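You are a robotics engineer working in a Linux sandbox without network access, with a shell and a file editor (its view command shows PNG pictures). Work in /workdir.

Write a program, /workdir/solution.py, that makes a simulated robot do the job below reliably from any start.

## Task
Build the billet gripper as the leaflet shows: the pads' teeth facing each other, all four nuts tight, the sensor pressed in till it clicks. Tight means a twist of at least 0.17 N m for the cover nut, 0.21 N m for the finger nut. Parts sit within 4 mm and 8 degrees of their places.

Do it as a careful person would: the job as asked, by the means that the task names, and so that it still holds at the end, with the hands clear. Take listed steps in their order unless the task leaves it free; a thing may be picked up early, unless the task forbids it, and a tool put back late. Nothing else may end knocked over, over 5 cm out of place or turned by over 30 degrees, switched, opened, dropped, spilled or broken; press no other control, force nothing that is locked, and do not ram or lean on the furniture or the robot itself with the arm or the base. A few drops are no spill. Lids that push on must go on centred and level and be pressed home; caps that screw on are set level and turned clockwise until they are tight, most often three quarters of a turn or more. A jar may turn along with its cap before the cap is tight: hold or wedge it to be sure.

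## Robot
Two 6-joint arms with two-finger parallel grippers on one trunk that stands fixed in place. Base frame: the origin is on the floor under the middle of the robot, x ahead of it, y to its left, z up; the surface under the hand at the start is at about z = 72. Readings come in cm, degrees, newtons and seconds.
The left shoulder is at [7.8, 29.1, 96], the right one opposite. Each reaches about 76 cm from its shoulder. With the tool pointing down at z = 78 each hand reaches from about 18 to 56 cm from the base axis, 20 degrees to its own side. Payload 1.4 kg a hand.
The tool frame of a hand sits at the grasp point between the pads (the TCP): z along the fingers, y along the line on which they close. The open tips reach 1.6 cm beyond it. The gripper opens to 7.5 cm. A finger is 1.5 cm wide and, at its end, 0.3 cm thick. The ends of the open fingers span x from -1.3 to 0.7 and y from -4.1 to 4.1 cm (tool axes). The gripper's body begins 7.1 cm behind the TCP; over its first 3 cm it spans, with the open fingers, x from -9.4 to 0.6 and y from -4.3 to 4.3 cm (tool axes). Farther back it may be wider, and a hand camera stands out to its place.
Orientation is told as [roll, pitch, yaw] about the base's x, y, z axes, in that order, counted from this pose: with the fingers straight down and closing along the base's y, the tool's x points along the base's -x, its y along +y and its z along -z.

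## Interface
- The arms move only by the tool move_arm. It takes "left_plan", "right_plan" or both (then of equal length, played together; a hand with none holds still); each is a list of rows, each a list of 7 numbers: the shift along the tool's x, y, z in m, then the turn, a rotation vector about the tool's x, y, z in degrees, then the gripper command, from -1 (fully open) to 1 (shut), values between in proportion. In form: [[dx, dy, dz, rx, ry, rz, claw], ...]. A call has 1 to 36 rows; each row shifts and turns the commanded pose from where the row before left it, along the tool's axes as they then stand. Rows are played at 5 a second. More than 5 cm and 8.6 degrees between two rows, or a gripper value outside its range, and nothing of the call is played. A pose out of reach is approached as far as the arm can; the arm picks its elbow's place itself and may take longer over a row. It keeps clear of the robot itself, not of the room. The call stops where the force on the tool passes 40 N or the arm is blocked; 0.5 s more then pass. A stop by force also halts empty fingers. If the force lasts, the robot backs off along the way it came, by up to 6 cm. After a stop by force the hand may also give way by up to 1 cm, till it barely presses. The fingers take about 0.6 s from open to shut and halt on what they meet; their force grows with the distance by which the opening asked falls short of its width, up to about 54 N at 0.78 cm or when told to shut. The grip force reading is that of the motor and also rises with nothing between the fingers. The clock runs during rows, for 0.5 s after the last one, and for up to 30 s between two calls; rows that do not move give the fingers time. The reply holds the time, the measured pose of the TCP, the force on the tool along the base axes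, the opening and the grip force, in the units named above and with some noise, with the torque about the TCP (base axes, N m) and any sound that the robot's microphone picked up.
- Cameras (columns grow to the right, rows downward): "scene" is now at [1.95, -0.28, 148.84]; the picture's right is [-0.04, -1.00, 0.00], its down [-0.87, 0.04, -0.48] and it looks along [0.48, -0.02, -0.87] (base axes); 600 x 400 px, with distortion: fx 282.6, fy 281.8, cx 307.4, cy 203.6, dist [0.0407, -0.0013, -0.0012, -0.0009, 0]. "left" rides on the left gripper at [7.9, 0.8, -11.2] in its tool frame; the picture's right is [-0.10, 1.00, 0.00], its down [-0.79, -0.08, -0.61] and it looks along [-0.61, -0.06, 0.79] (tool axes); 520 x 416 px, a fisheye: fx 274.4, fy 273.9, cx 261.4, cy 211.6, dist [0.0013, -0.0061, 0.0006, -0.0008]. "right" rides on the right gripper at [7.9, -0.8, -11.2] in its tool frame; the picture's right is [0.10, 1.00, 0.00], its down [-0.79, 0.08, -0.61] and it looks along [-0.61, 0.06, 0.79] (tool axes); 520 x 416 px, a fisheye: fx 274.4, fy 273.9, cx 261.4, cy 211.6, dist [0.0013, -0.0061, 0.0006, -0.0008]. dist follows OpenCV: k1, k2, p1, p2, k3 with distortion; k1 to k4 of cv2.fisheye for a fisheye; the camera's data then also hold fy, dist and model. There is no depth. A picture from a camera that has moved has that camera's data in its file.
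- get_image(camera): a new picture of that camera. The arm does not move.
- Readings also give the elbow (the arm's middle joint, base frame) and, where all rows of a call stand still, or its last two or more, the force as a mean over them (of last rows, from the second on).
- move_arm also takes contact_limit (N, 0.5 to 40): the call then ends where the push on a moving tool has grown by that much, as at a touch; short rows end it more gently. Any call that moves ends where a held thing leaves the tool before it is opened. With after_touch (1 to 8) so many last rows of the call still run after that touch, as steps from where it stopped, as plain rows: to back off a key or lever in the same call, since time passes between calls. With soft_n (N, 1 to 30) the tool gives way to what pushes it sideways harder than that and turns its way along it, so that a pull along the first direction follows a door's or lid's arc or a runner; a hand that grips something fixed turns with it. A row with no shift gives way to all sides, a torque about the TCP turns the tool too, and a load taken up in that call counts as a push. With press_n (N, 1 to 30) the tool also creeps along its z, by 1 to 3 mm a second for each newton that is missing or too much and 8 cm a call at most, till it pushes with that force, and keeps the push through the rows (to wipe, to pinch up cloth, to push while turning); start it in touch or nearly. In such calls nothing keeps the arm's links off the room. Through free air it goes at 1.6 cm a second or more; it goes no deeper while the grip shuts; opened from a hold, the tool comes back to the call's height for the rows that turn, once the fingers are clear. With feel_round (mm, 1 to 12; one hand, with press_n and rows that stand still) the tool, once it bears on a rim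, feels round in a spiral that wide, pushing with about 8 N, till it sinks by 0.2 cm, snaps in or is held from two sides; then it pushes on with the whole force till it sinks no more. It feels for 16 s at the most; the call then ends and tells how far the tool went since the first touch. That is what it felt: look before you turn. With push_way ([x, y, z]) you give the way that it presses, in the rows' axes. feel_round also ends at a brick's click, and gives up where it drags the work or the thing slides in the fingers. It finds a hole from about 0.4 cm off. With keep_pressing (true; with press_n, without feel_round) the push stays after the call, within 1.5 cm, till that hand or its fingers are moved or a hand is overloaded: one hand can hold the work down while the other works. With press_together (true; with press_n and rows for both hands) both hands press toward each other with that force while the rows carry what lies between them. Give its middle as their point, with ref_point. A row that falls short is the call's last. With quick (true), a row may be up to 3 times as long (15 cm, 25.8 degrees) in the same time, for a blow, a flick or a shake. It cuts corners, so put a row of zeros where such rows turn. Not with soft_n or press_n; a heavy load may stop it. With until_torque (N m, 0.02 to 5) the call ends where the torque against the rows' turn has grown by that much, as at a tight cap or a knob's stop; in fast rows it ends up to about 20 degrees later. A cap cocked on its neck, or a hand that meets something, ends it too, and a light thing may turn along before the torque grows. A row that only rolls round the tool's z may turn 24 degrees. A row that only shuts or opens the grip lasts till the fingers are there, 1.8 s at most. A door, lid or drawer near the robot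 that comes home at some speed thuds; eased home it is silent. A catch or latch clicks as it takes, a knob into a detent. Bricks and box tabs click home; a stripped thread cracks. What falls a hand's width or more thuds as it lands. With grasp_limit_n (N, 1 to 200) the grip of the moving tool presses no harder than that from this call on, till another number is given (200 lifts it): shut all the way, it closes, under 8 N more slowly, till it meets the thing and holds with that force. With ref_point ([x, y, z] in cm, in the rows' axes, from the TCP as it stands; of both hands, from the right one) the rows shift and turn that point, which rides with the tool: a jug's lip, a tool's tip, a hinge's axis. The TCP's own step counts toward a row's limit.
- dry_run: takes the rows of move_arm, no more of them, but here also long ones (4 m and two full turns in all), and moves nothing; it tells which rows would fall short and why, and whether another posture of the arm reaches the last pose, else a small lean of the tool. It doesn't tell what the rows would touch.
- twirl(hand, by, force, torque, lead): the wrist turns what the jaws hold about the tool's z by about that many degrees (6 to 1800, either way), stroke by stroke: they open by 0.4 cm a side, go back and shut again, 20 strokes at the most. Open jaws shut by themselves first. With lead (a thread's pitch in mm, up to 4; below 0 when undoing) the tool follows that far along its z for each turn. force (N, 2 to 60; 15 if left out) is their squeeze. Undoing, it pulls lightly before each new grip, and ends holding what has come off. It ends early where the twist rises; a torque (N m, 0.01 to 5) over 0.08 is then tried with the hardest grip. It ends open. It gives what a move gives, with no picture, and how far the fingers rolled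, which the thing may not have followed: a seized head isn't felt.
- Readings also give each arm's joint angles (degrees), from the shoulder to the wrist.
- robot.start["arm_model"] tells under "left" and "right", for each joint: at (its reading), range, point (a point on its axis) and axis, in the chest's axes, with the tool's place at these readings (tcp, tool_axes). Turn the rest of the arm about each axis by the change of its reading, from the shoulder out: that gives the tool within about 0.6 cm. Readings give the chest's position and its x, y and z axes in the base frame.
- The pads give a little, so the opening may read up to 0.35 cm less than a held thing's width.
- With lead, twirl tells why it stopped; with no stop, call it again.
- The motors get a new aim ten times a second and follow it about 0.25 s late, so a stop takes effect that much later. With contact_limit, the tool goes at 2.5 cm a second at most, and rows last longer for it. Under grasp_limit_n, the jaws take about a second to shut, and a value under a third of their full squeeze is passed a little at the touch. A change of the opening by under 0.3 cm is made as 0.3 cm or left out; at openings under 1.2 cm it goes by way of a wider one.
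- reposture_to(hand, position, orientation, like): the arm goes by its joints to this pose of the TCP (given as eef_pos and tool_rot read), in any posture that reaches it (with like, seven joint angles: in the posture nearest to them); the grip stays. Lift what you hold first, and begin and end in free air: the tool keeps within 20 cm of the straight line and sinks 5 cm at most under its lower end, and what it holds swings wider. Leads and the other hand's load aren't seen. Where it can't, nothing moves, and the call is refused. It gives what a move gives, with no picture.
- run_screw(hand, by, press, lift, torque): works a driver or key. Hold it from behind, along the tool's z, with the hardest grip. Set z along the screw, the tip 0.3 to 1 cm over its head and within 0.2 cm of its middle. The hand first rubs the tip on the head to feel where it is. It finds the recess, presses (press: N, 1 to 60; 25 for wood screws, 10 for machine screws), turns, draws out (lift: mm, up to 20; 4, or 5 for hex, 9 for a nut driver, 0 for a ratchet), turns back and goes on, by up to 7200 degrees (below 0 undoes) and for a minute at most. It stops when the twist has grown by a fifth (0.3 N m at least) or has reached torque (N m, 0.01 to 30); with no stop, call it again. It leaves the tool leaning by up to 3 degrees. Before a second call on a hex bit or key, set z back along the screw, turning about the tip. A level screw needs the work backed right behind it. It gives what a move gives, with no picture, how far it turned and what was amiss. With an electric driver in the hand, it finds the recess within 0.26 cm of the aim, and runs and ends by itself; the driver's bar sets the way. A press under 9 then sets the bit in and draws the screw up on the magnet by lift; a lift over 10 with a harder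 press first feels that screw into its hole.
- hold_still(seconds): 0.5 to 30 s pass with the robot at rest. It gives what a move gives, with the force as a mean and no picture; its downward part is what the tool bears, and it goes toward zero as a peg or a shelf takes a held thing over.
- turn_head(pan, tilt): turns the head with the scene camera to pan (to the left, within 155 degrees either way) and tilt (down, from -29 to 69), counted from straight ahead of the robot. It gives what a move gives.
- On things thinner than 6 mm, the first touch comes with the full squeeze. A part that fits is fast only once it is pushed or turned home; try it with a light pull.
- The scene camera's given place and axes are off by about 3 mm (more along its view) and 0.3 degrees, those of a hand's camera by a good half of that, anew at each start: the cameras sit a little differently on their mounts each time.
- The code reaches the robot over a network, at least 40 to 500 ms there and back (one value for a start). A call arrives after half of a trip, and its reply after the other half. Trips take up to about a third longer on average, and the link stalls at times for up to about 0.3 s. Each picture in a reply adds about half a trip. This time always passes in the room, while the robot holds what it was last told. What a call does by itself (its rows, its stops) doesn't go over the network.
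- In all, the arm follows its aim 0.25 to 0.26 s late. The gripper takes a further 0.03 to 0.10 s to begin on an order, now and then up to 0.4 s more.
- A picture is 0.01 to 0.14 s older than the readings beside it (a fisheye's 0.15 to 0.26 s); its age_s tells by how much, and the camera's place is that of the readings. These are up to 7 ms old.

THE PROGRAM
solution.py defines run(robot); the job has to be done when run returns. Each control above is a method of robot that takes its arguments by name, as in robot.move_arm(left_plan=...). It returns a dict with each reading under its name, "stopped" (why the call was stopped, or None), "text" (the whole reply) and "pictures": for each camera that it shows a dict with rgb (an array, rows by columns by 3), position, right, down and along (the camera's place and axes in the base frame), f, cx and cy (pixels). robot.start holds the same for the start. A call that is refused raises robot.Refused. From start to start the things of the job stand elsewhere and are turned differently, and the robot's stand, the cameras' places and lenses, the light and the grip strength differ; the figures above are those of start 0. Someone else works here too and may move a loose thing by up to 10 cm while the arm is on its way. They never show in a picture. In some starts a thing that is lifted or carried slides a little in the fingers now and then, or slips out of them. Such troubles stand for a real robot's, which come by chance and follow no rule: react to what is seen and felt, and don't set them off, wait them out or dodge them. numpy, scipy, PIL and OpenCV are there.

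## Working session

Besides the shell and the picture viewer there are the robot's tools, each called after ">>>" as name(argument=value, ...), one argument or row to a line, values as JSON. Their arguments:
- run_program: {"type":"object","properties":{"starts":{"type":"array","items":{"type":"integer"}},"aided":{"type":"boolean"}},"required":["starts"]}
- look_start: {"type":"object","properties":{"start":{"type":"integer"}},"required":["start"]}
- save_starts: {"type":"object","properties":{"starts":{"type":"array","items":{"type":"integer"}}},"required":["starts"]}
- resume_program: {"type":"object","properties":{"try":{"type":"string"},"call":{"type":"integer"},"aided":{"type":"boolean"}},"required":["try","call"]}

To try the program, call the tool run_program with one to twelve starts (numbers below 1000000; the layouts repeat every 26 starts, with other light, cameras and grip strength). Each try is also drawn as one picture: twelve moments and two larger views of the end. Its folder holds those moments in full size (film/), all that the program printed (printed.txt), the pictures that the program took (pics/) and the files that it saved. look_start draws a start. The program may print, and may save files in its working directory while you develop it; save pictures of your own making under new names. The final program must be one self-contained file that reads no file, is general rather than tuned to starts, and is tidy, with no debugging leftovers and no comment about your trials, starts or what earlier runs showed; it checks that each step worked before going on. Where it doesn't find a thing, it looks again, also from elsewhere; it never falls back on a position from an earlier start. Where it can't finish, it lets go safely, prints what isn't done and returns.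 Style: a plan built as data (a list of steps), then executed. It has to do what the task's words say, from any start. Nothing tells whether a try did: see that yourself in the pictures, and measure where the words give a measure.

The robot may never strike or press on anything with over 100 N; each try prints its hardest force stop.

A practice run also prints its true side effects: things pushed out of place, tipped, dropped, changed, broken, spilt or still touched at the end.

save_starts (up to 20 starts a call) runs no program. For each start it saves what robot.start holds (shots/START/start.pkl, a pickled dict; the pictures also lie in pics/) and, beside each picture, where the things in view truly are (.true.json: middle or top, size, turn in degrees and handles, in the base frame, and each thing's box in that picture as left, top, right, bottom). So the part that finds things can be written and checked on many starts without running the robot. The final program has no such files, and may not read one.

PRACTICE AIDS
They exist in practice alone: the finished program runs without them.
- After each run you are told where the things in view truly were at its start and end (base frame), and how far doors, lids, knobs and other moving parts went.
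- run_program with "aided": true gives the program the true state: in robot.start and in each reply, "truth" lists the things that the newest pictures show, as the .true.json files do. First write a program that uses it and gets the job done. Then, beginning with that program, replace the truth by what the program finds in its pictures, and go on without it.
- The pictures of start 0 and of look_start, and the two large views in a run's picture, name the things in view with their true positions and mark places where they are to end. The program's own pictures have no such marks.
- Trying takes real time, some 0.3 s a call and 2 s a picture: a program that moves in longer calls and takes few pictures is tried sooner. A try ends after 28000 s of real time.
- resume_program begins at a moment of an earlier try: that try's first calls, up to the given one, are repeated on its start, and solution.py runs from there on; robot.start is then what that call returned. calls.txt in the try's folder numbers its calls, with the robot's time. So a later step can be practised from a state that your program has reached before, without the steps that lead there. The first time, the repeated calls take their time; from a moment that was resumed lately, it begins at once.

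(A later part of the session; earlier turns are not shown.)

```bash
cd /workdir && cat src/4_state.py
```

```text
# ---------------------------------------------------------------- what is known

class Thing:
    """One thing. While a hand holds it, its pose is counted in that hand's tool frame."""

    def __init__(self, kind, T, slot):
        self.kind, self.pose, self.slot, self.missed, self.failures = kind, T, slot, [], 0
        self.holder, self.fitted, self.verified, self.score, self.step = None, False, False, 1.0, None

    def world(self):
        return self.pose if self.holder is None else self.holder.tool() @ self.pose

    def centre(self):
        return apply(self.world(), self.kind.middle)

    def credit(self):
        """How well it matched when last seen; a close look counts for more."""
        return self.score + 0.06 * self.verified


class Knowledge:
    """A Kalman filter over the errors of the arms and cameras and the poses of the things."""

    # Per arm: joint offsets, sag under load, backlash, errors that pass with the posture, camera mount, arm mount.
    OFFSET, SAG, PLAY, PASSING, MOUNT, BASE = (slice(k, k + 6) for k in range(0, 36, 6))
    ARM_MEANS = np.array([[0] * 6, [0, 0.045, 0.025, 0.28, 0.42, 0.1], [-0.17, 0, 0, 0, 0, 0], [0] * 6, [0] * 6,
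                          [0, 0.06, -0.19, 0.001, -0.01, 0]])
    ARM_SIGMAS = np.array([[0.2, 0.3, 0.25, 0.4, 0.3, 2], [0, 0.02, 0.02, 0.1, 0.12, 0.05],
                           [0.05, 0.02, 0.02, 0.03, 0.03, 0.03], [0.085, 0.045, 0.055, 0.08, 0.095, 0.06],
                           [0.13, 0.13, 0.3, 0.003, 0.003, 0.003], [0.2, 0.2, 0.12, 0.002, 0.004, 0]])
    # An offset of the wrist or the elbow comes with other offsets, and a shift of the arm, that make up for it at the tips.
    LINKED = np.array([[0, 0.2, -0.28, 2.6, 0, 0, 0.94, 0.05, -0.18], [0.52, 0, 0, 0, 1.6, 0, 0, -0.15, 0],
                       [0, -0.14, 0.4, 0, 0, 0, 0.2, -0.08, 0.04]])
    HEAD = slice(72, 78)
    SIZE = 78 + 6 * 24

    def __init__(self):
        self.errors, self.doubt, self.things, self.arms = np.zeros(self.SIZE), np.zeros((self.SIZE, self.SIZE)), [], []
        self.head_moved()

    def add_arm(self, arm):
        """Makes room for an arm's errors; gives their slot."""
        slot, mirror, linked = slice(36 * len(self.arms), 36 * len(self.arms) + 36), np.ones(36), np.zeros((3, 36))
        mirror[self.BASE] = 1, arm.side, 1, arm.side, 1, 1
        linked[:, self.OFFSET], linked[:, self.BASE][:, :3] = self.LINKED[:, :6], self.LINKED[:, 6:]
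        self.errors[slot] = mirror * self.ARM_MEANS.ravel()
        self.doubt[slot, slot] = np.diag(self.ARM_SIGMAS.ravel() ** 2) + (mirror * linked).T @ (mirror * linked)
        self.arms.append(arm)
        return slot

    def redefine(self, slot, J, noise):
        """From now on the slot's error is J times the old errors, plus noise."""
        rows = J @ self.doubt
        self.doubt[slot], self.doubt[:, slot] = rows, rows.T
        self.doubt[slot, slot] = rows @ J.T + noise

    def pick(self, slot, factor=np.eye(6)):
        J = np.zeros((6, self.SIZE))
        J[:, slot] = factor
        return J

    def head_moved(self):
        self.errors[self.HEAD] = 0
        self.redefine(self.HEAD, np.zeros((6, self.SIZE)), spread(0.3, 0.3, 0.5, 0.3, 0.3, 0.3))

    def passing(self, arm):
        return slice(arm.slot.start + self.PASSING.start, arm.slot.start + self.PASSING.stop)

    def arm_moved(self, arm, change):
        slot, kept = self.passing(arm), np.exp(-np.abs(change) / [1, 15, 15, 15, 15, 15] - np.abs(change).sum() / 90)
        self.errors[slot] *= kept
        self.redefine(slot, self.pick(slot, np.diag(kept)), np.diag((1 - kept ** 2) * self.ARM_SIGMAS[3] ** 2))

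    def distrust(self, arm, factor):
        """In this posture the arm is farther off than usual."""
        self.doubt[self.passing(arm), self.passing(arm)] += np.diag((factor * self.ARM_SIGMAS[3]) ** 2)

    def tool(self, arm):
        """The true tool pose, and its twist in the base frame for each error."""
        T, points, axes = chain(arm.side, arm.true_joints())
        J = np.zeros((6, self.SIZE))
        J[:, arm.slot][:, :24] = adjoint(arm.base()) @ np.vstack([np.cross(points, axes).T, axes.T]) * RAD @ arm.error_terms()
        J[:, arm.slot][:, self.BASE] = adjoint(pose(shoulder(arm.side)))
        return arm.base() @ T, J

    def camera(self, arm, picture):
        if arm is None:
            T = picture.told @ twist(self.errors[self.HEAD])
            return T, self.pick(self.HEAD, adjoint(T))
        T, J = self.tool(arm)
        T = T @ arm.mount @ twist(self.errors[arm.slot][self.MOUNT])
        J[:, arm.slot][:, self.MOUNT] = adjoint(T)
        return T, J

    def frame(self, thing):
        T, J = (np.eye(4), 0) if thing.holder is None else self.tool(thing.holder)
        T = T @ thing.pose
        return T, J + self.pick(thing.slot, adjoint(T))

    def add(self, kind, T):
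        used = {thing.slot.start for thing in self.things}
        start = next(k for k in range(self.HEAD.stop, self.SIZE, 6) if k not in used)
        self.things.append(Thing(kind, T, slice(start, start + 6)))
        return self.things[-1]

    def lay(self, thing, T, noise, support=None):
        """The thing stands at T, give or take the noise in level axes, on the same table as the support."""
        thing.holder, thing.pose = None, T
        level = adjoint(inverse(T) @ pose(apply(T, thing.kind.nose if thing.fitted else thing.kind.middle)))
        J = np.zeros((6, self.SIZE))
        if support is not None:
            J = adjoint(inverse(T)) @ self.frame(support)[1] if thing.fitted \
                else self.pick(support.slot, level @ np.diag([0, 0, 1, 0, 0, 0]))
        self.redefine(thing.slot, J, level @ noise @ level.T)

    def hold(self, thing, arm, meant, held, noise):
        """The jaws, meant to stand at a pose, have centred and squared the thing; in their plane it has stayed put."""
        (tool, tool_J), tips, kept = self.tool(arm), shift(z=TIP), np.array([1, 0, 1, 0, 1, 0])
        J = kept[:, None] * adjoint(inverse(tool @ tips)) @ (self.frame(thing)[1] - tool_J)
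        off = twist(kept * untwist(inverse(tool @ tips) @ meant @ tips))
        thing.holder, thing.pose = arm, tips @ off @ inverse(held @ tips)
        about = adjoint(inverse(thing.pose) @ tips)
        self.redefine(thing.slot, about @ J, about @ noise @ about.T)

    def loosen(self, thing, noise, *riders):
        """A thing may have moved, with what rides on it: about the fingertips if it is held, else about its middle."""
        pivot = shift(z=TIP) if thing.holder else thing.pose @ pose(thing.kind.middle)
        J = sum(self.pick(moved.slot, adjoint(inverse(moved.pose) @ pivot).T) for moved in (thing, *riders))
        self.doubt += J.T @ noise @ J

    def expect_fingertips(self, arm):
        camera = arm.mount @ twist(self.errors[arm.slot][self.MOUNT])
        H = np.zeros((6, self.SIZE))
        H[:, arm.slot][:, self.MOUNT] = -adjoint(camera)
        return inverse(camera), H, H @ self.doubt @ H.T + spread(0.06, 0.04, 0.06, 0.4, 0.4, 0.4)

    def expect(self, arm, picture, thing):
        """Where the camera should see the thing, how that hangs on the errors, and how sure it is."""
        camera, camera_J = self.camera(arm, picture)
        T, J = self.frame(thing)
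        H = adjoint(inverse(T)) @ (J - camera_J)
        seen = inverse(camera) @ T
        middle = apply(seen, thing.kind.middle)
        bias = spread(*[2e-4 * np.linalg.norm(middle)] * 3, *[1.5 / thing.kind.size.max()] * 3)
        bias[:3, :3] += np.outer(middle, middle) * (0.1 / thing.kind.size.max() ** 1.15 + 0.02 * (thing.kind.size[1] < 4)) ** 2
        about = adjoint(inverse(seen) @ pose(middle))
        return seen, H, H @ self.doubt @ H.T + about @ bias @ about.T

    def learn(self, expected, H, doubt, fit):
        gain = self.doubt @ H.T @ np.linalg.inv(doubt)
        change = gain @ untwist(inverse(expected) @ fit.pose)
        self.doubt -= gain @ (doubt - np.linalg.inv(np.linalg.inv(doubt) + fit.told)) @ gain.T
        self.doubt = (self.doubt + self.doubt.T) / 2
        self.errors[:self.HEAD.stop] += change[:self.HEAD.stop]
        for thing in self.things:
            thing.pose = thing.pose @ twist(change[thing.slot])


# ---------------------------------------------------------------- arms

TIP = 0.95
WIDEST = 7.5


def read_pose(place, angles):
    return pose(place, Rotation.from_euler('xyz', angles, degrees=True).as_matrix()) @ DOWN


class Arm:
    """One arm. It keeps track of the commanded joints, since the soft joints rest off their command."""

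    def __init__(self, robot, name, knowledge):
        self.robot, self.name, self.side, self.knowledge = robot, name, SIDES[name], knowledge
        self.slot = knowledge.add_arm(self)
        self.q, self.load, self.claw, self.mount, self.width, self.barred = None, None, -1.0, None, 0.0, []
        self.backlash, self.rest = np.zeros(6), aim((22, 54 * self.side, 99), 55 * self.side, 0)
        self.read(robot.start)
        self.command = self.q

    def note(self, reply):
        for arm in self.knowledge.arms:
            arm.read(reply)

    def read(self, reply):
        self.reply = reply
        self.told = read_pose(reply[self.name + '_eef_pos'], reply[self.name + '_tool_rot'])
        q = joints(self.side, self.told)
        if not np.isfinite(q).all():
            q = np.delete(np.array(reply[self.name + '_joint angles'], float), 2)
        if self.q is not None:
            change = q - self.q
            self.knowledge.arm_moved(self, change)
            self.backlash = np.where(np.abs(change) > 3, 0.4 * np.sign(change), np.clip(self.backlash + change / 0.2, -1, 1))
        self.q, self.opening = q, reply[self.name + '_opening']

    def error_terms(self, q=None):
        """How the joints' errors follow from the filter's, as the arm stands or at rest in another posture."""
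        lag = self.command - self.q if q is None else np.zeros(6)
        load = gravity_load(self.side, self.q if q is None else q) - STIFFNESS * lag
        play = 0.35 * np.tanh(lag / 0.2) + 0.65 * self.backlash * (q is None)
        return np.hstack([np.eye(6), np.diag(load), np.diag(play), np.eye(6)])

    def error(self, q=None):
        return self.error_terms(q) @ self.knowledge.errors[self.slot][:24]

    def true_joints(self):
        return self.q + self.error()

    def base(self):
        """The motion that takes the arm from its nominal mount to its true one."""
        return pose(shoulder(self.side)) @ twist(self.knowledge.errors[self.slot][Knowledge.BASE]) @ pose(-shoulder(self.side))

    def tool(self, q=None):
        """The true tool pose, now or at one or many sets of true joint angles."""
        return self.base() @ forward(self.side, self.true_joints() if q is None else q)

    def joints_at(self, tools):
        return joints(self.side, inverse(self.base()) @ tools)

    def out(self):
        return gap(self.tool(), self.rest)[0] > 5

    def reading_for(self, T):
        """The joint readings at which the tool truly has this pose."""
        q = self.joints_at(T)
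        return q - self.error(q) if np.isfinite(q).all() else q

    def room_at(self, tools):
        """Roughly how many degrees the joints are from a limit, from the robot's body or from a posture that failed."""
        q = self.joints_at(tools) - self.knowledge.errors[self.slot][Knowledge.OFFSET]
        distance = np.minimum(from_body(forward(self.side, q)) - 1.6, from_body(tools) - 0.6)
        return np.fmin.reduce([room(q), 1 + 4 * distance, *(np.abs(q - barred).max(-1) - 8 for barred in self.barred)])

    def bar(self, T):
        self.barred.append(self.reading_for(T))

    def resync(self):
        """Makes the command known again after the robot has changed it, by setting it to the reading."""
        asked = self.q
        try:
            self.note(self.robot.reposture_to(hand=self.name, position=list(self.reply[self.name + '_eef_pos']),
                                              orientation=list(self.reply[self.name + '_tool_rot'])))
            self.command = asked
        except self.robot.Refused:
            pass

    def rows(self, poses):
        return [[*map(float, untwist(inverse(a) @ b) / [100, 100, 100, RAD, RAD, RAD]), self.claw] for a, b in zip(poses, poses[1:])]

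    def gets_past(self, corners):
        """Whether the robot would let this arm go through these true joint angles, for all the other arm."""
        corners = np.array([self.command] + [q - self.error(q) for q in corners])
        along = np.r_[0, np.cumsum(np.abs(np.diff(corners, axis=0)) @ [3, 3, 2, 1, 1, 1] + 1)]
        way = np.array([np.interp(np.linspace(0, along[-1], 37), along, angles) for angles in corners.T]).T
        return 'other arm' not in self.robot.dry_run(**{self.name + '_plan': self.rows(forward(self.side, way))})['text']

    def play(self, *commands, pace=1.0, wait=0, **options):
        """Moves through joint commands in a straight line from each to the next; tells why it stopped, if it did."""
        poses = [forward(self.side, self.command)]
        for command in commands:
            command = np.clip(command, LOWEST, HIGHEST)
            change = command - self.command
            steps = 1
            while True:
                stretch = [forward(self.side, self.command + change * k / steps) for k in range(steps + 1)]
                worst = max(max(np.divide(gap(a, b), (4.5, 8.0))) for a, b in zip(stretch, stretch[1:])) / pace
                if worst <= 1:
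                    break
                steps = int(steps * worst) + 1
            poses += stretch[1:]
            self.command, last = command, change / steps
        if commands and wait > 1:
            poses[-1:-1] = [forward(self.side, self.command - last * k) for k in (0.45, 0.15)]
        poses += poses[-1:] * wait
        rows = self.rows(poses)
        for first in range(0, len(rows), 36):
            self.note(self.robot.move_arm(**{self.name + '_plan': rows[first:first + 36]}, **options))
            if self.reply['stopped']:
                why = self.reply['stopped']
                for arm in self.knowledge.arms:
                    arm.command = arm.q
                    arm.resync()
                return why
        return None

    def strain(self, q, force, point):
        """How far the joints give under a force, in N, on a point of the tool."""
        return jacobian(self.side, q, point)[:3].T @ force / (100 * RAD * STIFFNESS)

    def push(self, force, point=(0, 0, TIP)):
        """Leans with a point of the tool on what it touches."""
        self.play(self.q + self.trail(self.q, 0) + self.strain(self.q, force, point), pace=0.3, wait=2)

    def twist(self):
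        """The clockwise torque about the vertical that the tool applies: from the joints' give and from the motors."""
        J = jacobian(self.side, self.q, (0, 0, TIP)) / RAD
        J[:3] /= 100
        lag = self.command - self.q
        lag[3:] -= np.clip(lag, -FRICTION, FRICTION)[3:]
        noise, usual = np.diag((STIFFNESS * [0.3, 0.5, 0.8, 0.5, 0.3, 0.15]) ** 2), np.diag([9, 9, 9, 0.25, 0.25, 1])
        wrench = usual @ J @ np.linalg.solve(J.T @ usual @ J + noise, STIFFNESS * lag)
        return (self.reply[self.name + '_torque'][2] - wrench[5]) / 2

    def trail(self, q, way):
        """How far the command has to be ahead of the joints to move them one way or the other."""
        load = np.zeros(6)
        if self.load is not None:
            load = self.strain(q, -UP * self.load.kind.weight, apply(self.load.pose, self.load.kind.middle))
        return way * (FRICTION + GEAR_LOSS * np.abs(gravity_load(self.side, q) / STIFFNESS + load)) - load

    def follow(self, *readings, **options):
        """Moves the joints through these readings, taking up their friction before each leg."""
        commands, start = [self.command], self.q
        for goal in readings:
            way = np.clip((goal - start) / 0.3, -1, 1)
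            taut = start + self.trail(start, way)
            if np.abs(taut - commands[-1]).max() > 0.35 and np.abs(goal - start).max() < 15:
                commands.append(taut)
            commands.append(goal + self.trail(goal, way))
            start = goal
        return self.play(*commands[1:], **options)

    def open_to(self, opening):
        """Sets the jaws' opening for the moves that follow."""
        self.claw = float(np.clip(1 - 2 * opening / WIDEST, -1, 1))

    def set_jaws(self, opening, grasp_limit_n=200):
        self.open_to(opening)
        return self.play(wait=2, grasp_limit_n=grasp_limit_n)

    def miss(self, goal, point):
        """The shift of a point of the tool, and the turn, that are still needed to reach a tool pose."""
        tool = self.tool()
        return np.r_[apply(goal, point) - apply(tool, point), untwist(goal @ inverse(tool))[3:]]

    def nudge(self, change):
        """Turns some joints a little, and leaves the commands of the others as they are."""
        way = np.sign(change)
        lag = way * np.maximum(way * self.trail(self.q, 0.8 * way), way * (self.command - self.q))
        return self.play(np.where(way, self.q + change + lag, self.command), pace=0.4, wait=1)

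    def settle(self, goal, point=(0, 0, TIP), within=(0.08, 0.12, 1.0), tries=5):
        """Brings a point of the tool to its place, leaving a joint alone where its jerk would do more harm than good."""
        scale = np.array([within[0], within[0], within[1], *[within[2] * RAD] * 3])
        jerk = np.array([0.12, 0.15 + 0.25 * ramp(self.q[2], 75, 40), 0.2, 0.15, 0.12, 0.12])
        for _ in range(tries):
            miss = self.miss(goal, point) / scale
            J = jacobian(self.side, self.true_joints(), point) / scale[:, None]
            options = [(miss @ miss, np.zeros(6))]
            for used in ([3], [4], [3, 4], [3, 4, 5], [2, 3, 4], [1, 3, 4], [1, 3, 4, 5], [0, 1, 3, 4, 5], [1, 2, 3, 4, 5], range(6)):
                change = np.zeros(6)
                change[used] = np.linalg.lstsq(J[:, used], miss, rcond=None)[0]
                change *= np.linalg.norm(J * change, axis=0) > 0.4
                options.append((np.sum((miss - J @ change) ** 2) + np.sum((J * jerk * (change != 0)) ** 2), change))
            change = min(options, key=lambda option: option[0])[1]
            if np.abs(miss).max() < 1 or not change.any() or self.nudge(change):
                return

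    def glide(self, goal, pace=0.5, **options):
        """Moves the tool along a straight line."""
        start = self.tool()
        way = np.r_[goal[:3, 3] - start[:3, 3], untwist(inverse(start) @ goal)[3:]]
        steps = 1 + int(max(np.divide(gap(start, goal), (4.0, 7.0))) / pace)
        readings = [self.reading_for(pose(way[:3] * k) @ start @ twist(np.r_[0, 0, 0, way[3:] * k]))
                    for k in np.arange(1, steps + 1) / steps]
        if not np.isfinite(readings).all():
            raise Trouble('a straight move is out of reach')
        return self.follow(*readings, **options)

    def links(self, q=None):
        """Points along the arm from the shoulder to the fingertips."""
        tool, points, _ = chain(self.side, self.true_joints() if q is None else q)
        return apply(self.base(), np.vstack([points[1:5], apply(tool, [(-4.4, 0, -8), (0, 0, 0), (7.9, 0, -11.2)])]))

    def carried(self):
        """Points on what the hand holds, in the tool's frame."""
        return np.zeros((0, 3)) if self.load is None else apply(self.load.pose, self.load.kind.shape.points[::3])

    def lowest(self, tools):
        """The height of the lowest point of the hand and its load, for each tool pose."""
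        return (tools[:, 2, :3] @ np.vstack([HULL, self.carried()]).T).min(1) + tools[:, 2, 3]

    def balls(self, q=None):
        """The arm, its hand and what that holds, as centres and radii."""
        ends = np.c_[self.links(q), [6, 6, 5, 4.5, 6, 4.3, 3]]
        balls = np.linspace(ends[[0, 1, 2, 3, 4, 4]], ends[[1, 2, 3, 4, 5, 6]], 6).reshape(-1, 4)
        if self.load is None:
            return balls
        held = apply(self.tool(q) @ self.load.pose, self.load.kind.shape.points[::12])
        return np.vstack([balls, np.c_[held, np.full(len(held), 0.5)]])

    def shape(self):
        """The arm above the gripper, coarsely, in the base frame."""
        s, cube = Shape(), np.vstack([square(-1, 1, -1, 1, -1), square(-1, 1, -1, 1, 1)])
        ends = self.links()
        for a, b, half in ((0, 1, 5), (1, 2, 5), (2, 3, 4), (3, 4, 3.5), (4, 6, 2)):
            s.solid('dark', ends[a] + half * cube, ends[b] + half * cube)
        return s
```

```bash
cd /workdir && cat src/6_look.py
```

```text
# ---------------------------------------------------------------- looking and getting about

APART = 2.5


def legs_through(corners):
    return [np.linspace(a, b, 2 + int(np.abs(b - a).max() / 1.5)) for a, b in zip(corners, corners[1:])]


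class Bench:
    """The work place: what stands where, how to look at it, and how to get a hand there."""

    def __init__(self, robot):
        self.robot, self.knowledge = robot, Knowledge()
        self.arms = [Arm(robot, name, self.knowledge) for name in SIDES]
        self.housing, self.top, self.paper, self.allowed, self.wall = None, None, None, None, []
        self.last_seen, self.upset, self.refuted = {}, set(), []
        for arm in self.arms:
            picture = self.picture(arm)
            arm.mount = inverse(arm.told) @ picture.told
            self.measure_mount(picture)
            arm.resync()

    def other(self, arm):
        return self.arms[arm is self.arms[0]]

    def loose(self, kind=None):
        return [thing for thing in self.knowledge.things
                if not thing.fitted and thing.holder is None and kind in (None, thing.kind)]

    def table(self):
        return TABLE if self.housing is None else self.housing.pose[2, 3] - 0.12

    def needed(self, kind):
        return kind.count - sum(thing.kind is kind for thing in self.knowledge.things if thing.fitted or thing.holder)

    def spares(self, kind):
        """The likeliest loose things of a kind, no more of them than are still needed."""
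        return sorted(self.loose(kind), key=lambda thing: -thing.credit())[:self.needed(kind)]

    def sure(self, kind):
        """The spare things of a kind that have been seen well."""
        return [thing for thing in self.spares(kind) if thing.credit() > 0.58]

    def standing(self):
        """All that stands on the table, without the doubtful finds of a kind whose number is full."""
        return [thing for thing in self.knowledge.things if thing.holder is None
                and (thing.fitted or thing.score > 0.58 and self.needed(thing.kind) or thing in self.spares(thing.kind))]

    def obstacles(self, *without):
        things = [thing for thing in self.standing() if thing not in without]
        return Obstacles(things, self.wall, self.table())

    # -------- pictures

    def picture(self, arm):
        """A new picture from a hand's camera, or from the head's for None, once the arm has stopped swaying."""
        time.sleep(0.3)
        camera = arm.name if arm else 'scene'
        picture = Picture(self.robot.get_image(camera=camera)['pictures'][camera])
        picture.arm = arm
        return picture

    def camera(self, picture):
        return self.knowledge.camera(picture.arm, picture)[0]

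    def screen(self, picture, loose=True):
        """Notes what may block the picture's view: the arms and the things known so far."""
        back = inverse(self.camera(picture))
        picture.screens = [(thing, thing.kind.shape, back @ thing.world(), 0.08) for thing in self.knowledge.things
                           if loose or thing.fitted or thing.holder]
        for arm in self.arms:
            picture.screens.append((None, gripper_shape(arm.opening), back @ arm.tool(), 0.15 if picture.arm else 2))
            if arm is not picture.arm:
                picture.screens.append((None, arm.shape(), back, 0.5))
        picture.screens.append((None, SHELF, back, 1.8))

    def measure(self, picture, thing, least=0.45, trust=True):
        """Fits a thing's edges near where it is expected and learns from that; tells whether it was there."""
        self.screen(picture)
        shape = thing.kind.shape
        expected, H, doubt = self.knowledge.expect(picture.arm, picture, thing)
        points, pixels, _, weights = picture.outline(shape, expected, thing)
        if weights.sum() < (50 if thing is self.housing else 10):
            return None
        motion = picture.motion(expected, points, pixels)
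        blur = np.sqrt(np.einsum('nij,jk,nik->n', motion, doubt, motion).mean())
        fits = [picture.fit(shape, expected, doubt, None, thing, (2.5, 1.5, 1, 0.7, 0.7)[2 if blur < 1.2 else 0:])]
        if blur > 2 or fits[0].quality < 0.55:
            start = picture.slide(shape, expected, int(np.clip(3 * blur, 6, 45)), thing)
            fits.append(picture.fit(shape, expected, doubt, start, thing, (4, 2.5, 1.5, 1, 0.7, 0.7)[1 if blur < 6 else 0:]))
        fit = max(fits, key=lambda fit: fit.quality)
        away = untwist(inverse(expected) @ fit.pose)
        surprise = np.sqrt(away @ np.linalg.solve(doubt, away))
        trace('measure', picture, thing, fit, blur, surprise)
        if trust and picture.arm and fit.quality > 0.55:
            if thing.holder and surprise > 3.5:
                self.knowledge.loosen(thing, spread(0.3, 0.03, 0.3, 0.5, 4, 0.5))
                return self.measure(picture, thing, least, False)
            if surprise > 4.5 and thing in [self.housing] + self.loose():
                self.knowledge.distrust(picture.arm, surprise / 2)
                if thing is not self.housing:
                    self.knowledge.loosen(thing, spread(0.1, 0.1, 0.1, 1, 1, 1))
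                return self.measure(picture, thing, least, False)
        if fit.quality < least or surprise > 6:
            return False
        self.knowledge.learn(expected, H, doubt, fit)
        return True

    def measure_mount(self, picture):
        """Learns from the open fingertips how the camera sits on its hand."""
        picture.screens = []
        expected, H, doubt = self.knowledge.expect_fingertips(picture.arm)
        fit = max((picture.fit(FINGERTIPS, expected, doubt, start, None, (4, 2.5, 1.5, 1, 0.7, 0.7))
                   for start in (None, picture.slide(FINGERTIPS, expected, 10))), key=lambda fit: fit.quality)
        if fit.quality > 0.55:
            self.knowledge.learn(expected, H, doubt, fit)

    def look(self, arm, *things):
        """Takes a picture and measures the housing, where it is near, and these things in it."""
        picture = self.picture(arm)
        if np.linalg.norm(self.camera(picture)[:3, 3] - self.housing.centre()) < 38:
            self.measure(picture, self.housing)
        return picture, [self.measure(picture, thing) for thing in things]

    def perched(self, picture, centre, radius, inside):
        """The small parts that the picture shows lying on the fitted cover. From then on they count as blocking its view."""
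        covers = [thing for thing in self.knowledge.things if thing.fitted and thing.kind is COVER]
        kinds = [kind for kind in PARTS if kind in self.upset and kind.size.max() < 6 and self.needed(kind)]
        if not (covers and kinds):
            return []
        corners, deck = apply(covers[0].pose, COVER.shape.corners()), np.zeros(EXTENT, np.uint8)
        fill(deck, cells(corners), 1)
        camera, height = self.camera(picture), corners[:, 2].max() + 0.1 - TABLE
        view = TopView(picture, shift(z=-height) @ camera, self.top, centre, radius)
        view.colours['table'] = view.seen
        finds = [find._replace(pose=shift(z=height) @ find.pose)
                 for find in view.find(kinds, inside & (deck > 0), kinds if picture.arm else ()) if find.score > 0.55]
        picture.screens += [(find, find.kind.shape, inverse(camera) @ find.pose, 0.2) for find in finds]
        return finds

    def take_stock(self, picture, centre=None, radius=None):
        """Replaces what is known of the loose things in view by what the picture shows."""
        self.screen(picture, loose=False)
        camera, known = self.camera(picture), self.loose()
        inside = np.ones(EXTENT, bool) if centre is None else np.linalg.norm((places() - centre)[..., :2], axis=2) < radius - 3
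        fitted = [thing.kind for thing in self.knowledge.things if thing.fitted]
        kinds = [kind for kind in PARTS + (BLOCK,) if fitted.count(kind) < kind.count]
        finds, view = self.perched(picture, centre, radius, inside), TopView(picture, camera, self.top, centre, radius, self.paper)
        for find in finds + view.find(kinds, self.allowed & inside, [kind for kind in self.upset if picture.arm or kind.size.max() > 4]):
            where = apply(find.pose, find.kind.middle)
            if self.paper[tuple(np.clip(cells(where).astype(int), 0, EXTENT - 1))]:
                continue
            clear = picture.shows(apply(inverse(camera) @ find.pose, find.kind.shape.points), find).mean()
            twins = [thing for thing in known if thing.kind is find.kind
                     and np.linalg.norm(thing.centre() - where) < 2 + find.kind.size.max() / 4]
            if twins:
                known.remove(twins[0])
                if clear < 0.6 or (twins[0].verified and not picture.arm and np.linalg.norm(twins[0].centre() - where) < 1):
                    continue
            elif len(self.knowledge.things) >= 23 or find.score < self.least_score(picture, find.kind, where):
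                continue
            thing = twins[0] if twins else self.knowledge.add(find.kind, find.pose)
            self.put(thing, find.pose)
            thing.score = find.score
            thing.verified = bool(picture.arm) and np.linalg.norm(camera[:3, 3] - where) < 30 and clear > 0.6
        for thing in known:
            where, points = thing.centre(), apply(inverse(camera) @ thing.pose, thing.kind.shape.points)
            near = centre is None or np.linalg.norm((where - centre)[:2]) < radius - 3 - thing.kind.size.max() / 2
            if near and picture.shows(points).mean() > 0.8 and (picture.arm or thing.kind is not BLOCK):
                self.knowledge.things.remove(thing)
                if picture.arm and thing.kind in self.upset:
                    self.refuted.append((thing.kind, where))
        return view

    def least_score(self, picture, kind, point):
        """How well a new find has to match: better where a close look has found no such thing before."""
        if any(other is kind and np.linalg.norm(place - point) < 3 for other, place in self.refuted):
            return 0.62 if picture.arm else np.inf
        return 0.45

    def put(self, thing, T, slack=0.6):
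        """Notes that a thing lies, in the rest that is nearest to this pose, on the table, the base plate or the cover."""
        rest = thing.kind.rests[thing.kind.attitude(T)]
        axis = 0 if abs(rest[2, 2]) > 0.9 else 2
        heading = (np.arctan2(T[1, axis], T[0, axis]) - np.arctan2(rest[1, axis], rest[0, axis])) / RAD
        laid = shift(z=self.table()) @ turn('z', heading if thing.kind.period(rest) else 0) @ rest
        away = apply(T, thing.kind.middle) - apply(laid, thing.kind.middle)
        laid = shift(*away[:2]) @ laid
        over = (np.abs(apply(inverse(self.housing.pose) @ laid, thing.kind.shape.points))[:, :2] < PLATE[:2]).all(1).mean()
        over *= thing.kind in self.upset
        lean = 0.1 + 40 * (0 < over < 0.8) / thing.kind.size.max()
        height = DECK if away[2] > DECK - 2 else PLATE[2] * min(1.5 * over, 1)
        self.knowledge.lay(thing, shift(z=height) @ laid, spread(slack, slack, 0.3 if over else 0.03, lean, lean, 8 * slack), self.housing)

    # -------- the head's view

    def face(self, point):
        self.robot.turn_head(pan=float(np.arctan2(point[1], point[0]) / RAD),
                             tilt=float(min(np.arctan2(149 - TABLE, np.hypot(*point[:2])) / RAD, 68)))
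        self.knowledge.head_moved()

    def find_housing(self):
        for target in (None, (52, 0), (40, -35), (40, 35), (15, -50), (15, 50)):
            if target:
                self.face(target)
            picture = self.picture(None)
            self.screen(picture)
            finds = TopView(picture, picture.told).find([HOUSING])
            if finds and finds[0].score > 0.5:
                self.housing = self.knowledge.add(HOUSING, finds[0].pose)
                self.housing.fitted = True
                self.knowledge.lay(self.housing, finds[0].pose, spread(1, 1, 0.2, 0.02, 0.02, 2))
                return
        raise Trouble('the housing is nowhere to be seen')

    def map_table(self, picture):
        """Finds the extent of the table top and the leaflet that stands on it."""
        self.screen(picture, loose=False)
        view = TopView(picture, self.camera(picture))
        back, left, _ = np.moveaxis(apply(inverse(self.housing.pose), places()), -1, 0)
        paper = ((view.colours['white'] > 0.5) & (back > 7) & (back < 60) & (np.abs(left) < 38)).astype(np.uint8)
        outlines, _ = cv2.findContours(cv2.morphologyEx(paper, cv2.MORPH_CLOSE, disc(3)), cv2.RETR_EXTERNAL, cv2.CHAIN_APPROX_SIMPLE)
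        cv2.drawContours(paper, outlines, -1, 1, -1)
        paper &= cv2.dilate(cv2.morphologyEx(paper, cv2.MORPH_OPEN, disc(15)), disc(8))
        if paper.any():
            spots = cv2.convexHull(np.argwhere(paper))[:, 0]
            fill(paper, spots, 1)
            foot = np.c_[CORNER + spots * CELL, np.full(len(spots), TABLE + 2)]
            self.wall = [foot + k * (0.8 * self.housing.pose[:3, 0] + 2 * UP) for k in range(14)]
        near = (np.abs(back) < 36) & (np.abs(left) < 56)
        bare = cv2.morphologyEx((view.colours['table'] > 0.5).astype(np.uint8), cv2.MORPH_OPEN, disc(6))
        top = np.zeros_like(bare)
        fill(top, np.argwhere((bare > 0) & near & (paper == 0)), 1)
        self.paper = paper > 0
        self.top = (top > 0) & (paper == 0) & (view.seen > 0)
        self.allowed = near & (cv2.erode(paper, disc(10)) == 0) & ((cv2.dilate(top, disc(10)) > 0) | (view.seen == 0))

    def survey(self):
        """With the arms out of the way, sees from the head where everything is; gives the places in plain view."""
        self.park(*self.arms)
        if self.housing is None:
            self.find_housing()
            self.face(apply(self.housing.pose, (-5, 0, 0)))
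        picture = self.picture(None)
        self.measure(picture, self.housing, 0.3)
        if self.top is None:
            self.map_table(picture)
        return self.take_stock(picture).seen > 0

    # -------- moving

    def raised(self, arm, T, height, nearer=0.0):
        """The pose lifted to a height, and moved towards or from the shoulder as far as the reach demands."""
        inward = shoulder(arm.side)[:2] - T[:2, 3]
        options = np.array([shift(*((nearer + back) * inward / np.linalg.norm(inward)), max(height - T[2, 3], 0)) @ T
                            for back in sorted(np.arange(-12, 20, 0.5), key=abs)])
        return next(iter(options[arm.room_at(options) > 1.5]), T)

    def over(self, arm, T, height):
        return self.raised(arm, T, T[2, 3] + height)

    def apart(self, arm, q):
        """The least room between the two arms, with this one at q."""
        a, b = arm.balls(q), self.other(arm).balls()
        return (np.linalg.norm(a[:, None, :3] - b[:, :3], axis=2) - a[:, None, 3] - b[:, 3]).min()

    def route(self, arm, goal):
        """The corners of a free way in joint angles, no higher than the obstacles demand, and its room from the other arm."""
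        obstacles, start = self.obstacles(), arm.tool()
        carried = arm.carried()
        top, home = max(start[2, 3], goal[2, 3]), aim(shoulder(arm.side) + (28, 0, 4), 0, 10)
        ways = [(top + rise, nearer, []) for rise in (0, 2, 4, 7, 10, 14, 18, 23) for nearer in (0, 4)[:1 + (rise > 3)]]
        routes = ([self.raised(arm, start, height, nearer), *via, self.raised(arm, goal, height, nearer)]
                  for height, nearer, via in ways + [(92, 0, [home]), (100, 0, [home]), (96, 6, [home])])
        distance, angle = gap(start, goal)
        margin, height = (0.4, 0.3) if distance < 2.5 and angle < 12 else (1.2, 1.0)
        best, apart = None, min(self.apart(arm, arm.true_joints()), APART + 1)
        for route in routes:
            corners = [arm.true_joints()] + [arm.joints_at(T) for T in route + [goal]]
            if not np.isfinite(corners).all():
                continue
            legs = legs_through(corners)
            tools = [arm.tool(leg) for leg in legs]
            middle, free = np.vstack(tools[1:-1]), arm.room_at(np.vstack(tools))
            ends = [obstacles.clearance(leg, arm.opening, 0.2, carried) for leg in (tools[0], tools[-1][::-1])]
            nearest = min(self.apart(arm, q) for q in np.vstack(legs)[::3]) if self.other(arm).out() else np.inf
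            faults = [height - obstacles.clearance(middle, arm.opening, margin, carried).min(),
                      (TABLE + 7.5 - arm.lowest(middle).min()) / 12 * (distance > 10),
                      (min(free[0], free[-1], 1.5) - free.min() - 0.5) / 2,
                      *(min(heights[0], 0.3) - heights.min() - 0.2 for heights in ends),
                      0.2 - obstacles.clearance(middle, arm.opening, 0.2, carried).min()]
            if nearest < 10 and max(faults[1:]) < 0.8 and not arm.gets_past(corners[1:]):
                nearest = -np.inf
            fault = max(0.7 * np.tanh(max(faults[0], apart - nearest - 0.3) / 2), *faults[1:])
            trace('route', faults)
            if best is None or fault < best[0]:
                best = fault, corners, nearest
            if fault <= 0:
                break
        if best is None or best[0] > 0.8:
            raise Trouble('no free way for the %s hand' % arm.name)
        return best[1:]

    def lowered(self, arm, corners):
        """The same way as low as is safe, so that a load that slips has not far to fall.
        It stays above the loose things round it, since someone may have moved them."""
        tools = arm.tool(np.vstack(legs_through(corners)))
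        tops = [apply(thing.pose, thing.kind.shape.corners())[:, 2].max() for thing in self.loose()
                if np.linalg.norm(tools[:, :2, 3] - thing.centre()[:2], axis=1).min() < 18]
        obstacles, load = self.obstacles(), np.array([apply(T, arm.carried()) for T in tools])
        spare = np.min([obstacles.clearance(tools, arm.opening, 2.4), obstacles.above(load, 5).min(1),
                        arm.lowest(tools) - max([self.table() + 2.1] + tops)], 0) - 1.2
        drops = [(arm.room_at(shift(z=-drop) @ tools) > 1.5) & (drop <= spare) for drop in np.arange(0.5, 25, 0.5)]
        heights = tools[:, 2, 3] - 0.5 * np.cumprod(drops, 0).sum(0)
        heights[[0, -1]] = tools[[0, -1], 2, 3]
        marks = np.array([apply(T, [(0, 0, 0), (0, 8, 0), (-8, 0, -6)])[:, :2] for T in tools])
        along = np.r_[0, np.cumsum(np.linalg.norm(np.diff(marks, axis=0), axis=2).max(1))]
        tools[:, 2, 3] = np.minimum(tools[:, 2, 3], (heights - 1.5 * np.abs(along[:, None] - along)).max(1))
        kept = [0]
        for k in range(1, len(tools) - 1):
            if max(np.divide(gap(tools[kept[-1]], tools[k + 1]), (2.5, 4.5))) > 1 and gap(tools[kept[-1]], tools[k])[0] > 0.3:
                kept.append(k)
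        return [*arm.joints_at(tools[kept]), corners[-1]]

    def travel(self, arm, goal, wait=3, beside=False):
        """Takes the tool to a pose in free air, with the other arm out of the way unless it is to work beside it."""
        if not beside:
            self.park(self.other(arm))
        for _ in range(2):
            corners, _ = self.route(arm, goal)
            if arm.load and not beside:
                corners = self.lowered(arm, corners)
            readings = [q - arm.error(q) for before, q in zip(corners, corners[1:]) if np.abs(q - before).max() > 0.05]
            why = arm.follow(*readings, pace=1.0 if arm.load is None else 0.6, wait=wait)
            if why:
                raise Trouble('the %s hand was stopped on its way: %s' % (arm.name, why))
            if np.abs(arm.command - arm.q - arm.trail(arm.q, 0)).max() < 4:
                return
            arm.resync()
            trace('lagged', gap(arm.tool(), goal))
            if gap(arm.tool(), goal)[0] < (1.5 if wait else 3):
                break
        if gap(arm.tool(), goal)[0] > 3:
            if not beside:
                arm.bar(goal)
            raise Trouble('the %s hand falls short of its goal' % arm.name)

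    def park(self, *arms):
        """Takes arms to their rests, the one with the freer way first."""
        arms = [arm for arm in arms if arm.out()]
        if len(arms) > 1:
            arms.sort(key=lambda arm: -self.route(arm, arm.rest)[1])
        for arm in arms:
            self.travel(arm, arm.rest, wait=0, beside=True)
            arm.resync()

    def viewpoints(self, arm, point, distance, margin=3.0):
        """Tool poses from which the hand's camera sees a point from this far, with the cost of each."""
        ahead = (7.9 - 0.37 * distance, 0, 0.93 * distance - 11.2)
        tools = np.array([aim(point, heading, tilt) @ shift(*ahead @ -np.eye(3))
                          for heading in range(-180, 180, 10) for tilt in range(-30, 51, 10)])
        costs = posture_cost(arm, tools, 0)
        costs[self.obstacles().clearance(tools, WIDEST, margin) < margin] = np.inf
        return tools[np.isfinite(costs)], costs[np.isfinite(costs)]

    def calibrate(self, arm):
        """Looks at the housing from several sides, which teaches the filter the arm's errors."""
        point = apply(self.housing.pose, (0, 0, 4))
        tools, costs = (np.concatenate(parts) for parts in zip(*(self.viewpoints(arm, point, d, 4.0) for d in (22, 28, 34))))
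        angles, chosen = arm.joints_at(tools), []
        for _ in range(min(7, len(tools))):
            novelty = np.min([np.linalg.norm((angles - angles[k]) * [1, 1, 1, 1, 1, 0.6], axis=1) for k in chosen] or [0 * costs], 0)
            distance = np.linalg.norm(tools[:, :3, 3] - point, axis=1)
            chosen.append(int(np.argmax(novelty - 6 * costs - 1.5 * distance)))
        seen = 0
        while chosen:
            k = chosen.pop(int(np.argmin([np.abs(angles[k] - arm.q).max() for k in chosen])) if seen else 0)
            if arm.room_at(tools[k]) < 1.5:
                continue
            self.travel(arm, tools[k])
            picture = self.picture(arm)
            if seen < 3:
                self.measure_mount(picture)
            seen += bool(self.measure(picture, self.housing))
        if len(tools) and seen < 3:
            raise Trouble('the %s hand\'s camera does not find the housing' % arm.name)
```

```bash
cd /workdir && cat src/8_nuts.py src/9_steps.py
```

```text
# ---------------------------------------------------------------- nuts

TURNS = 6.2
PITCH = {COVER_NUT: 0.1, FINGER_NUT: 0.125}


class Stroke:
    """A hand's hold on a nut, and the headings through which it can turn it clockwise."""

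    def __init__(self, arm, held, headings, costs, seat):
        self.arm, self.held, self.headings, self.costs, self.seat = arm, held, headings, costs, seat

    def tool(self, heading, height):
        return pose(self.seat()[:3, 3] + height * UP) @ turn('z', heading) @ self.held

    def sweep(self, start, end, height, lag=(0, 0, 0)):
        way = np.linspace(start, end, 2 + int(abs(end - start) / 7.6))[1:]
        why = self.arm.follow(*(self.arm.reading_for(pose(lag) @ self.tool(heading, height)) for heading in way))
        if why:
            raise Trouble('the %s hand was stopped: %s' % (self.arm.name, why))


def plan_stroke(holds, span, seat, rise, obstacles):
    """Of these arms and tool poses in the nut's frame, the one that turns the nut far with little strain."""
    headings, best = np.arange(180, -181, -5), (-np.inf, None)
    for arm, held in holds:
        tools = np.array([pose(seat()[:3, 3]) @ turn('z', heading) @ held for heading in headings])
        costs = posture_cost(arm, tools, rise, 3.0)
        free = costs < 6
        free[free] = obstacles.clearance(tools[free], span + 0.9) > 0.02
        for limit in (1.5, 2, 2.5, 3, 4, 6):
            for first, last in np.flatnonzero(np.diff(np.r_[0, free & (costs < limit), 0])).reshape(-1, 2):
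                merit = min(5 * (last - first - 1), 170) - 20 * limit
                if merit > best[0] and last - first > 5:
                    best = merit, Stroke(arm, held, headings[first:last], costs[first:last], seat)
    if best[1] is None:
        raise Trouble('there is no room to turn the nut')
    return best[1]


class Builder(Fitter):
    """Does the steps of the plan."""

    def get_ready(self):
        self.survey()
        self.built['housing'] = self.housing
        for arm in self.arms:
            self.calibrate(arm)
            self.park(arm)
        trace('done', self, 0)

    def finish(self):
        """Leaves the hands empty and clear of the work."""
        if any(arm.load or arm.claw > 0.9 for arm in self.arms):
            self.recover()
        self.park(*self.arms)

    def place(self, step, short=0.0):
        """Lowers a part onto its seat, or till it is this far short of it."""
        if self.reclaim(step, short):
            return
        carry = self.fetch(step)
        for _ in range(3):
            if self.insert(step, self.line_up(step, carry.arm, carry.target.thing), short + carry.grasp.grip.short):
                return self.leave(step, carry, short)
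        raise Trouble('the %s does not go in' % step.name)

    def come_down(self, arm, thing, goal, opening):
        """Brings the open jaws down round a fitted part; `goal` gives the tool's pose from what is known by then."""
        arm.open_to(opening)
        self.travel(arm, shift(z=2.3) @ goal())
        self.look(arm, thing)
        arm.settle(shift(z=2) @ goal(), within=(0.15, 0.4, 2))
        self.reach(arm, goal(), (0.15, 0.25, 2))

    def grip_fitted(self, thing, holds, width):
        """Grips a fitted part in the easiest and most upright of these ways; gives the arm."""
        obstacles, options, tools = self.obstacles(thing), [], thing.pose @ holds
        for arm in self.arms:
            costs = posture_cost(arm, tools, 2.5, 3.0) + np.abs(tilt_of(tools) - 10) / 8
            costs[obstacles.clearance(tools, width + 1.2) < 0.05] = np.inf
            options.append((costs.min(), arm.side, arm, holds[costs.argmin()]))
        cost, _, arm, held = min(options)
        trace('grip fitted', cost, arm.name, tilt_of(held))
        if not np.isfinite(cost):
            raise Trouble('the %s is out of reach' % thing.step.name)
        self.come_down(arm, thing, lambda: thing.pose @ held, width + 1.2)
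        self.squeeze(arm, thing, width)
        return arm

    @staticmethod
    def squeeze(arm, thing, width, force=200):
        arm.set_jaws(0, grasp_limit_n=force)
        if not -0.45 < arm.opening - width < 0.25:
            raise Trouble('the jaws miss the %s' % thing.step.name)

    def fit_pad(self, step):
        """Puts a pad on its finger, and by the pad turns the finger back as far as its nut has dragged it round."""
        self.place(step)
        pad, finger = self.built[step.name], self.built[step.support]
        holds = np.array([aim((0, 0, 1.1), heading, tilt) @ shift(z=-TIP) for heading in (90, -90) for tilt in range(-10, 56, 5)])
        for k in range(4):
            off = (inverse(self.housing.pose) @ pad.pose - place_in_housing(step))[1, 3]
            trace('pad off', off)
            if abs(off) < 0.2 + 0.04 * k:
                return
            arm = self.grip_fitted(pad, holds, 3.0)
            start, way = apply(arm.tool(), (0, 0, TIP)), -np.sign(off) * self.housing.pose[:3, 1]
            for force in np.arange(2, 14, 0.6):
                arm.push(force * way - 1.5 * UP)
                trace('straighten', force, apply(arm.tool(), (0, 0, TIP)) - start, arm.reply[arm.name + '_force'])
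                if (apply(arm.tool(), (0, 0, TIP)) - start) @ way > abs(off) + 0.1 * (k + 1):
                    break
            arm.play(arm.q, pace=0.4)
            self.let_go(arm, 4.2)
            for thing, play in ((self.built[finger.step.support], 1.0), (finger, 2.0), (pad, 0.7)):
                self.settle_in(thing, 0, 0.4, play)
            self.withdraw(arm)
            if not self.confirm(arm, pad):
                raise Trouble('the %s is not seen in its place' % step.name)
        raise Trouble('the %s stays off to one side' % step.name)

    def screw(self, step):
        """Puts a nut on its stud and tightens it."""
        if not self.reclaim(step, TURNS * PITCH[step.kind]):
            self.start_thread(step)
        self.tighten(step)

    @staticmethod
    def find_stud(aim_at, level):
        """Feels the stud's top with the nut held off centre, then taps about until the nut sinks lower than that."""
        aim_at.poise(level)
        felt = [aim_at.tap(level, (0, 0.4))]
        level = felt[0][2]
        for _ in range(24):
            felt.sort(key=lambda stop: stop[2])
            felt.append(aim_at.tap(level, felt.pop(0)[:2] if felt[0][2] < aim_at.rim - 0.24 else None))
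            if felt[-1][2] < aim_at.rim - 0.24:
                return True
        return False

    def start_thread(self, step):
        carry = self.fetch(step)
        arm, nut, thread = carry.arm, carry.arm.load, TURNS * PITCH[step.kind]
        for _ in range(3):
            stroke = plan_stroke([(arm, inverse(nut.pose))], arm.width, lambda: shift(z=thread) @ self.seat(step), step.rise,
                                 self.obstacles())
            easiest = stroke.headings[np.argmin(stroke.costs - stroke.headings / 100)]
            trace('stroke', tilt_of(stroke.held), stroke.headings[[0, -1]], easiest)
            aim_at = self.line_up(step, arm, stroke.tool(easiest, 0) @ nut.pose)
            if gap(stroke.held, inverse(nut.pose))[1] < 10 and self.find_stud(aim_at, step.rise):
                self.park(self.other(arm))
                stroke.held = inverse(nut.pose)
                stroke.sweep(easiest, stroke.headings[0], -0.4)
                stroke.sweep(*stroke.headings[[0, -1]], -0.6)
                low = aim_at.off()[2]
                trace('turned', aim_at.off())
                aim_at.swing(low + 1.5)
                trace('pulled', aim_at.off())
                if aim_at.off()[2] < low + 0.7:
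                    return self.leave(step, carry, thread - 0.05)
            self.knowledge.loosen(nut, spread(0.3, 0, 0.3, 0, 2, 0))
        raise Trouble('the %s does not take the thread' % step.name)

    def tighten(self, step):
        nut, width, pitch = self.built[step.name], step.kind.grips[0].width, PITCH[step.kind]
        height = (inverse(self.seat(step)) @ nut.pose)[2, 3]
        self.settle_in(self.built[step.clamps], 0, 2)
        holds = [(arm, shift(z=0.1) @ grasp.held) for arm in self.arms for grasp in grasps(step.kind)
                 if grasp.grip is step.kind.grips[0] and -11 < tilt_of(grasp.held) < 56]
        stroke = plan_stroke(holds, width, lambda: self.seat(step), 2.5, self.obstacles(nut))
        arm, first, last = stroke.arm, stroke.headings[0], stroke.headings[-1]
        trace('stroke', arm.name, tilt_of(stroke.held), first, last, height)
        self.come_down(arm, nut, lambda: stroke.tool(first, height), width + 1.1)
        careful, firm, lag = 0, 0, np.zeros(3)
        for _ in range(int(10 * 360 / (first - last))):
            heading, force, tight = first, None, False
            while heading > last and not tight:
                if force != (200 if careful else 35):
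                    force = 200 if careful else 35
                    self.squeeze(arm, nut, width, force)
                angle = min(heading - last, 4 if careful else max(15, 360 * (height / pitch - 0.7)))
                stroke.sweep(heading, heading - angle, height)
                heading, height = heading - angle, max(height - pitch * angle / 360, 0)
                trace('stroke', heading, height * 10, arm.opening, arm.twist(), arm.reply[arm.name + '_torque'], arm.miss(stroke.tool(heading, height), (0, 0, TIP))[:3])
                firm += careful and arm.twist() > step.torque + 0.1
                tight = careful and arm.twist() > step.torque + (0.2 if firm < 12 else 0.1)
                careful = 6 if arm.twist() > 0.2 else max(careful - 1, 0)
                self.settle_in(nut, 0 if tight else height)
            self.let_go(arm, width + 1.1)
            if tight:
                self.settle_in(self.built[step.clamps], 0, 0.4, 2)
                self.withdraw(arm)
                if self.confirm(arm, nut):
                    return
                raise Trouble('the %s is stiff before it is down' % step.name)
            stroke.sweep(last, first, height, lag)
            lag += 0.7 * np.clip(arm.miss(stroke.tool(first, height), (0, 0, TIP))[:3], -0.4, 0.4)
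            trace('start', arm.miss(stroke.tool(first, height), (0, 0, TIP))[:3])
            arm.settle(stroke.tool(first, height), within=(0.35, 0.4, 3), tries=3)
        raise Trouble('the %s does not get tight' % step.name)

    def press(self, step):
        """Stands the sensor in its bracket, then takes it from above and presses it in till it clicks."""
        self.place(step, 0.2)
        sensor, width = self.built[step.name], step.kind.grips[0].width
        holds = [aim((0, 0, 4.1), heading, tilt) @ shift(z=-TIP) for heading in range(-180, 180, 10) for tilt in range(-10, 51, 5)]
        arm, clicked = self.grip_fitted(sensor, np.array(holds), width), False
        for force in range(4, 35, 3):
            arm.push(-force * UP)
            trace('push', force, arm.reply[arm.name + '_force'], arm.opening)
            if clicked:
                break
            clicked = 'snap' in arm.reply['text'] or 'click' in arm.reply['text']
        arm.play(arm.q, pace=0.4)
        self.let_go(arm, width + 1.2)
        self.settle_in(sensor, 0 if clicked else 0.2)
        self.withdraw(arm, 2.5)
        if not (clicked and self.confirm(arm, sensor)):
            raise Trouble('the sensor has not clicked in')

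# ---------------------------------------------------------------- the plan

def at(x, y, z, heading=0):
    return shift(x, y, z) @ turn('z', heading)


# The seat is counted in the support's frame; `rise` is how far over it the part first meets the work.
Step = namedtuple('Step', 'name action kind support seat rise clamps torque', defaults=(None, 0))
STEPS = [
    Step('piston', Builder.place, PISTON, 'housing', at(0, 0, 2.7), 3.76),
    Step('left slider', Builder.place, SLIDER, 'housing', at(0, 3.98, 4.5, 90), 1.96),
    Step('right slider', Builder.place, SLIDER, 'housing', at(0, -3.98, 4.5, 90), 1.96),
    Step('cover', Builder.place, COVER, 'housing', at(0, 0, 6.49, 90), 3.1),
    Step('left cover nut', Builder.screw, COVER_NUT, 'housing', at(0, 8.62, 7.5), 1.05, 'cover', 0.17),
    Step('right cover nut', Builder.screw, COVER_NUT, 'housing', at(0, -8.62, 7.5), 1.05, 'cover', 0.17),
    Step('left finger', Builder.place, FINGER, 'left slider', at(0, 3.96, 3.05, 180), 2.55),
    Step('right finger', Builder.place, FINGER, 'right slider', at(0, 3.96, 3.05, 180), 2.55),
    Step('left finger nut', Builder.screw, FINGER_NUT, 'left slider', at(0, 0, 4.55), 1.1, 'left finger', 0.21),
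    Step('right finger nut', Builder.screw, FINGER_NUT, 'right slider', at(0, 0, 4.55), 1.1, 'right finger', 0.21),
    Step('left pad', Builder.fit_pad, PAD, 'left finger', at(0.41, -3.695, 0.55, 0), 1.15),
    Step('right pad', Builder.fit_pad, PAD, 'right finger', at(-0.41, -3.695, 0.55, 180), 1.15),
    Step('sensor', Builder.press, SENSOR, 'housing', at(-4.09, -8.22, 4.15), 1.69),
]


def persist(builder, action, tries=6):
    """Does something, and after each mishap tidies up and does it again."""
    for k in range(tries):
        try:
            if k:
                builder.recover()
            return action()
        except (Trouble, ValueError, builder.robot.Refused) as trouble:
            print('Trouble: %s.' % trouble)
            trace('trouble', builder)
    raise Trouble('gave up after %d tries' % tries)


def run(robot):
    builder, todo = Builder(robot), list(STEPS)
    try:
        persist(builder, builder.get_ready)
        persist(builder, lambda: builder.clear_for(STEPS))
        while todo:
            persist(builder, lambda: todo[0].action(builder, todo[0]))
            print('Done: %s.' % todo.pop(0).name)
            trace('done', builder, len(STEPS) - len(todo))
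    except Trouble as trouble:
        print('Not done: %s (%s).' % (', '.join(step.name for step in todo), trouble))
    try:
        persist(builder, builder.finish, 3)
    except Trouble as trouble:
        print('The hands could not be put away (%s).' % trouble)
```

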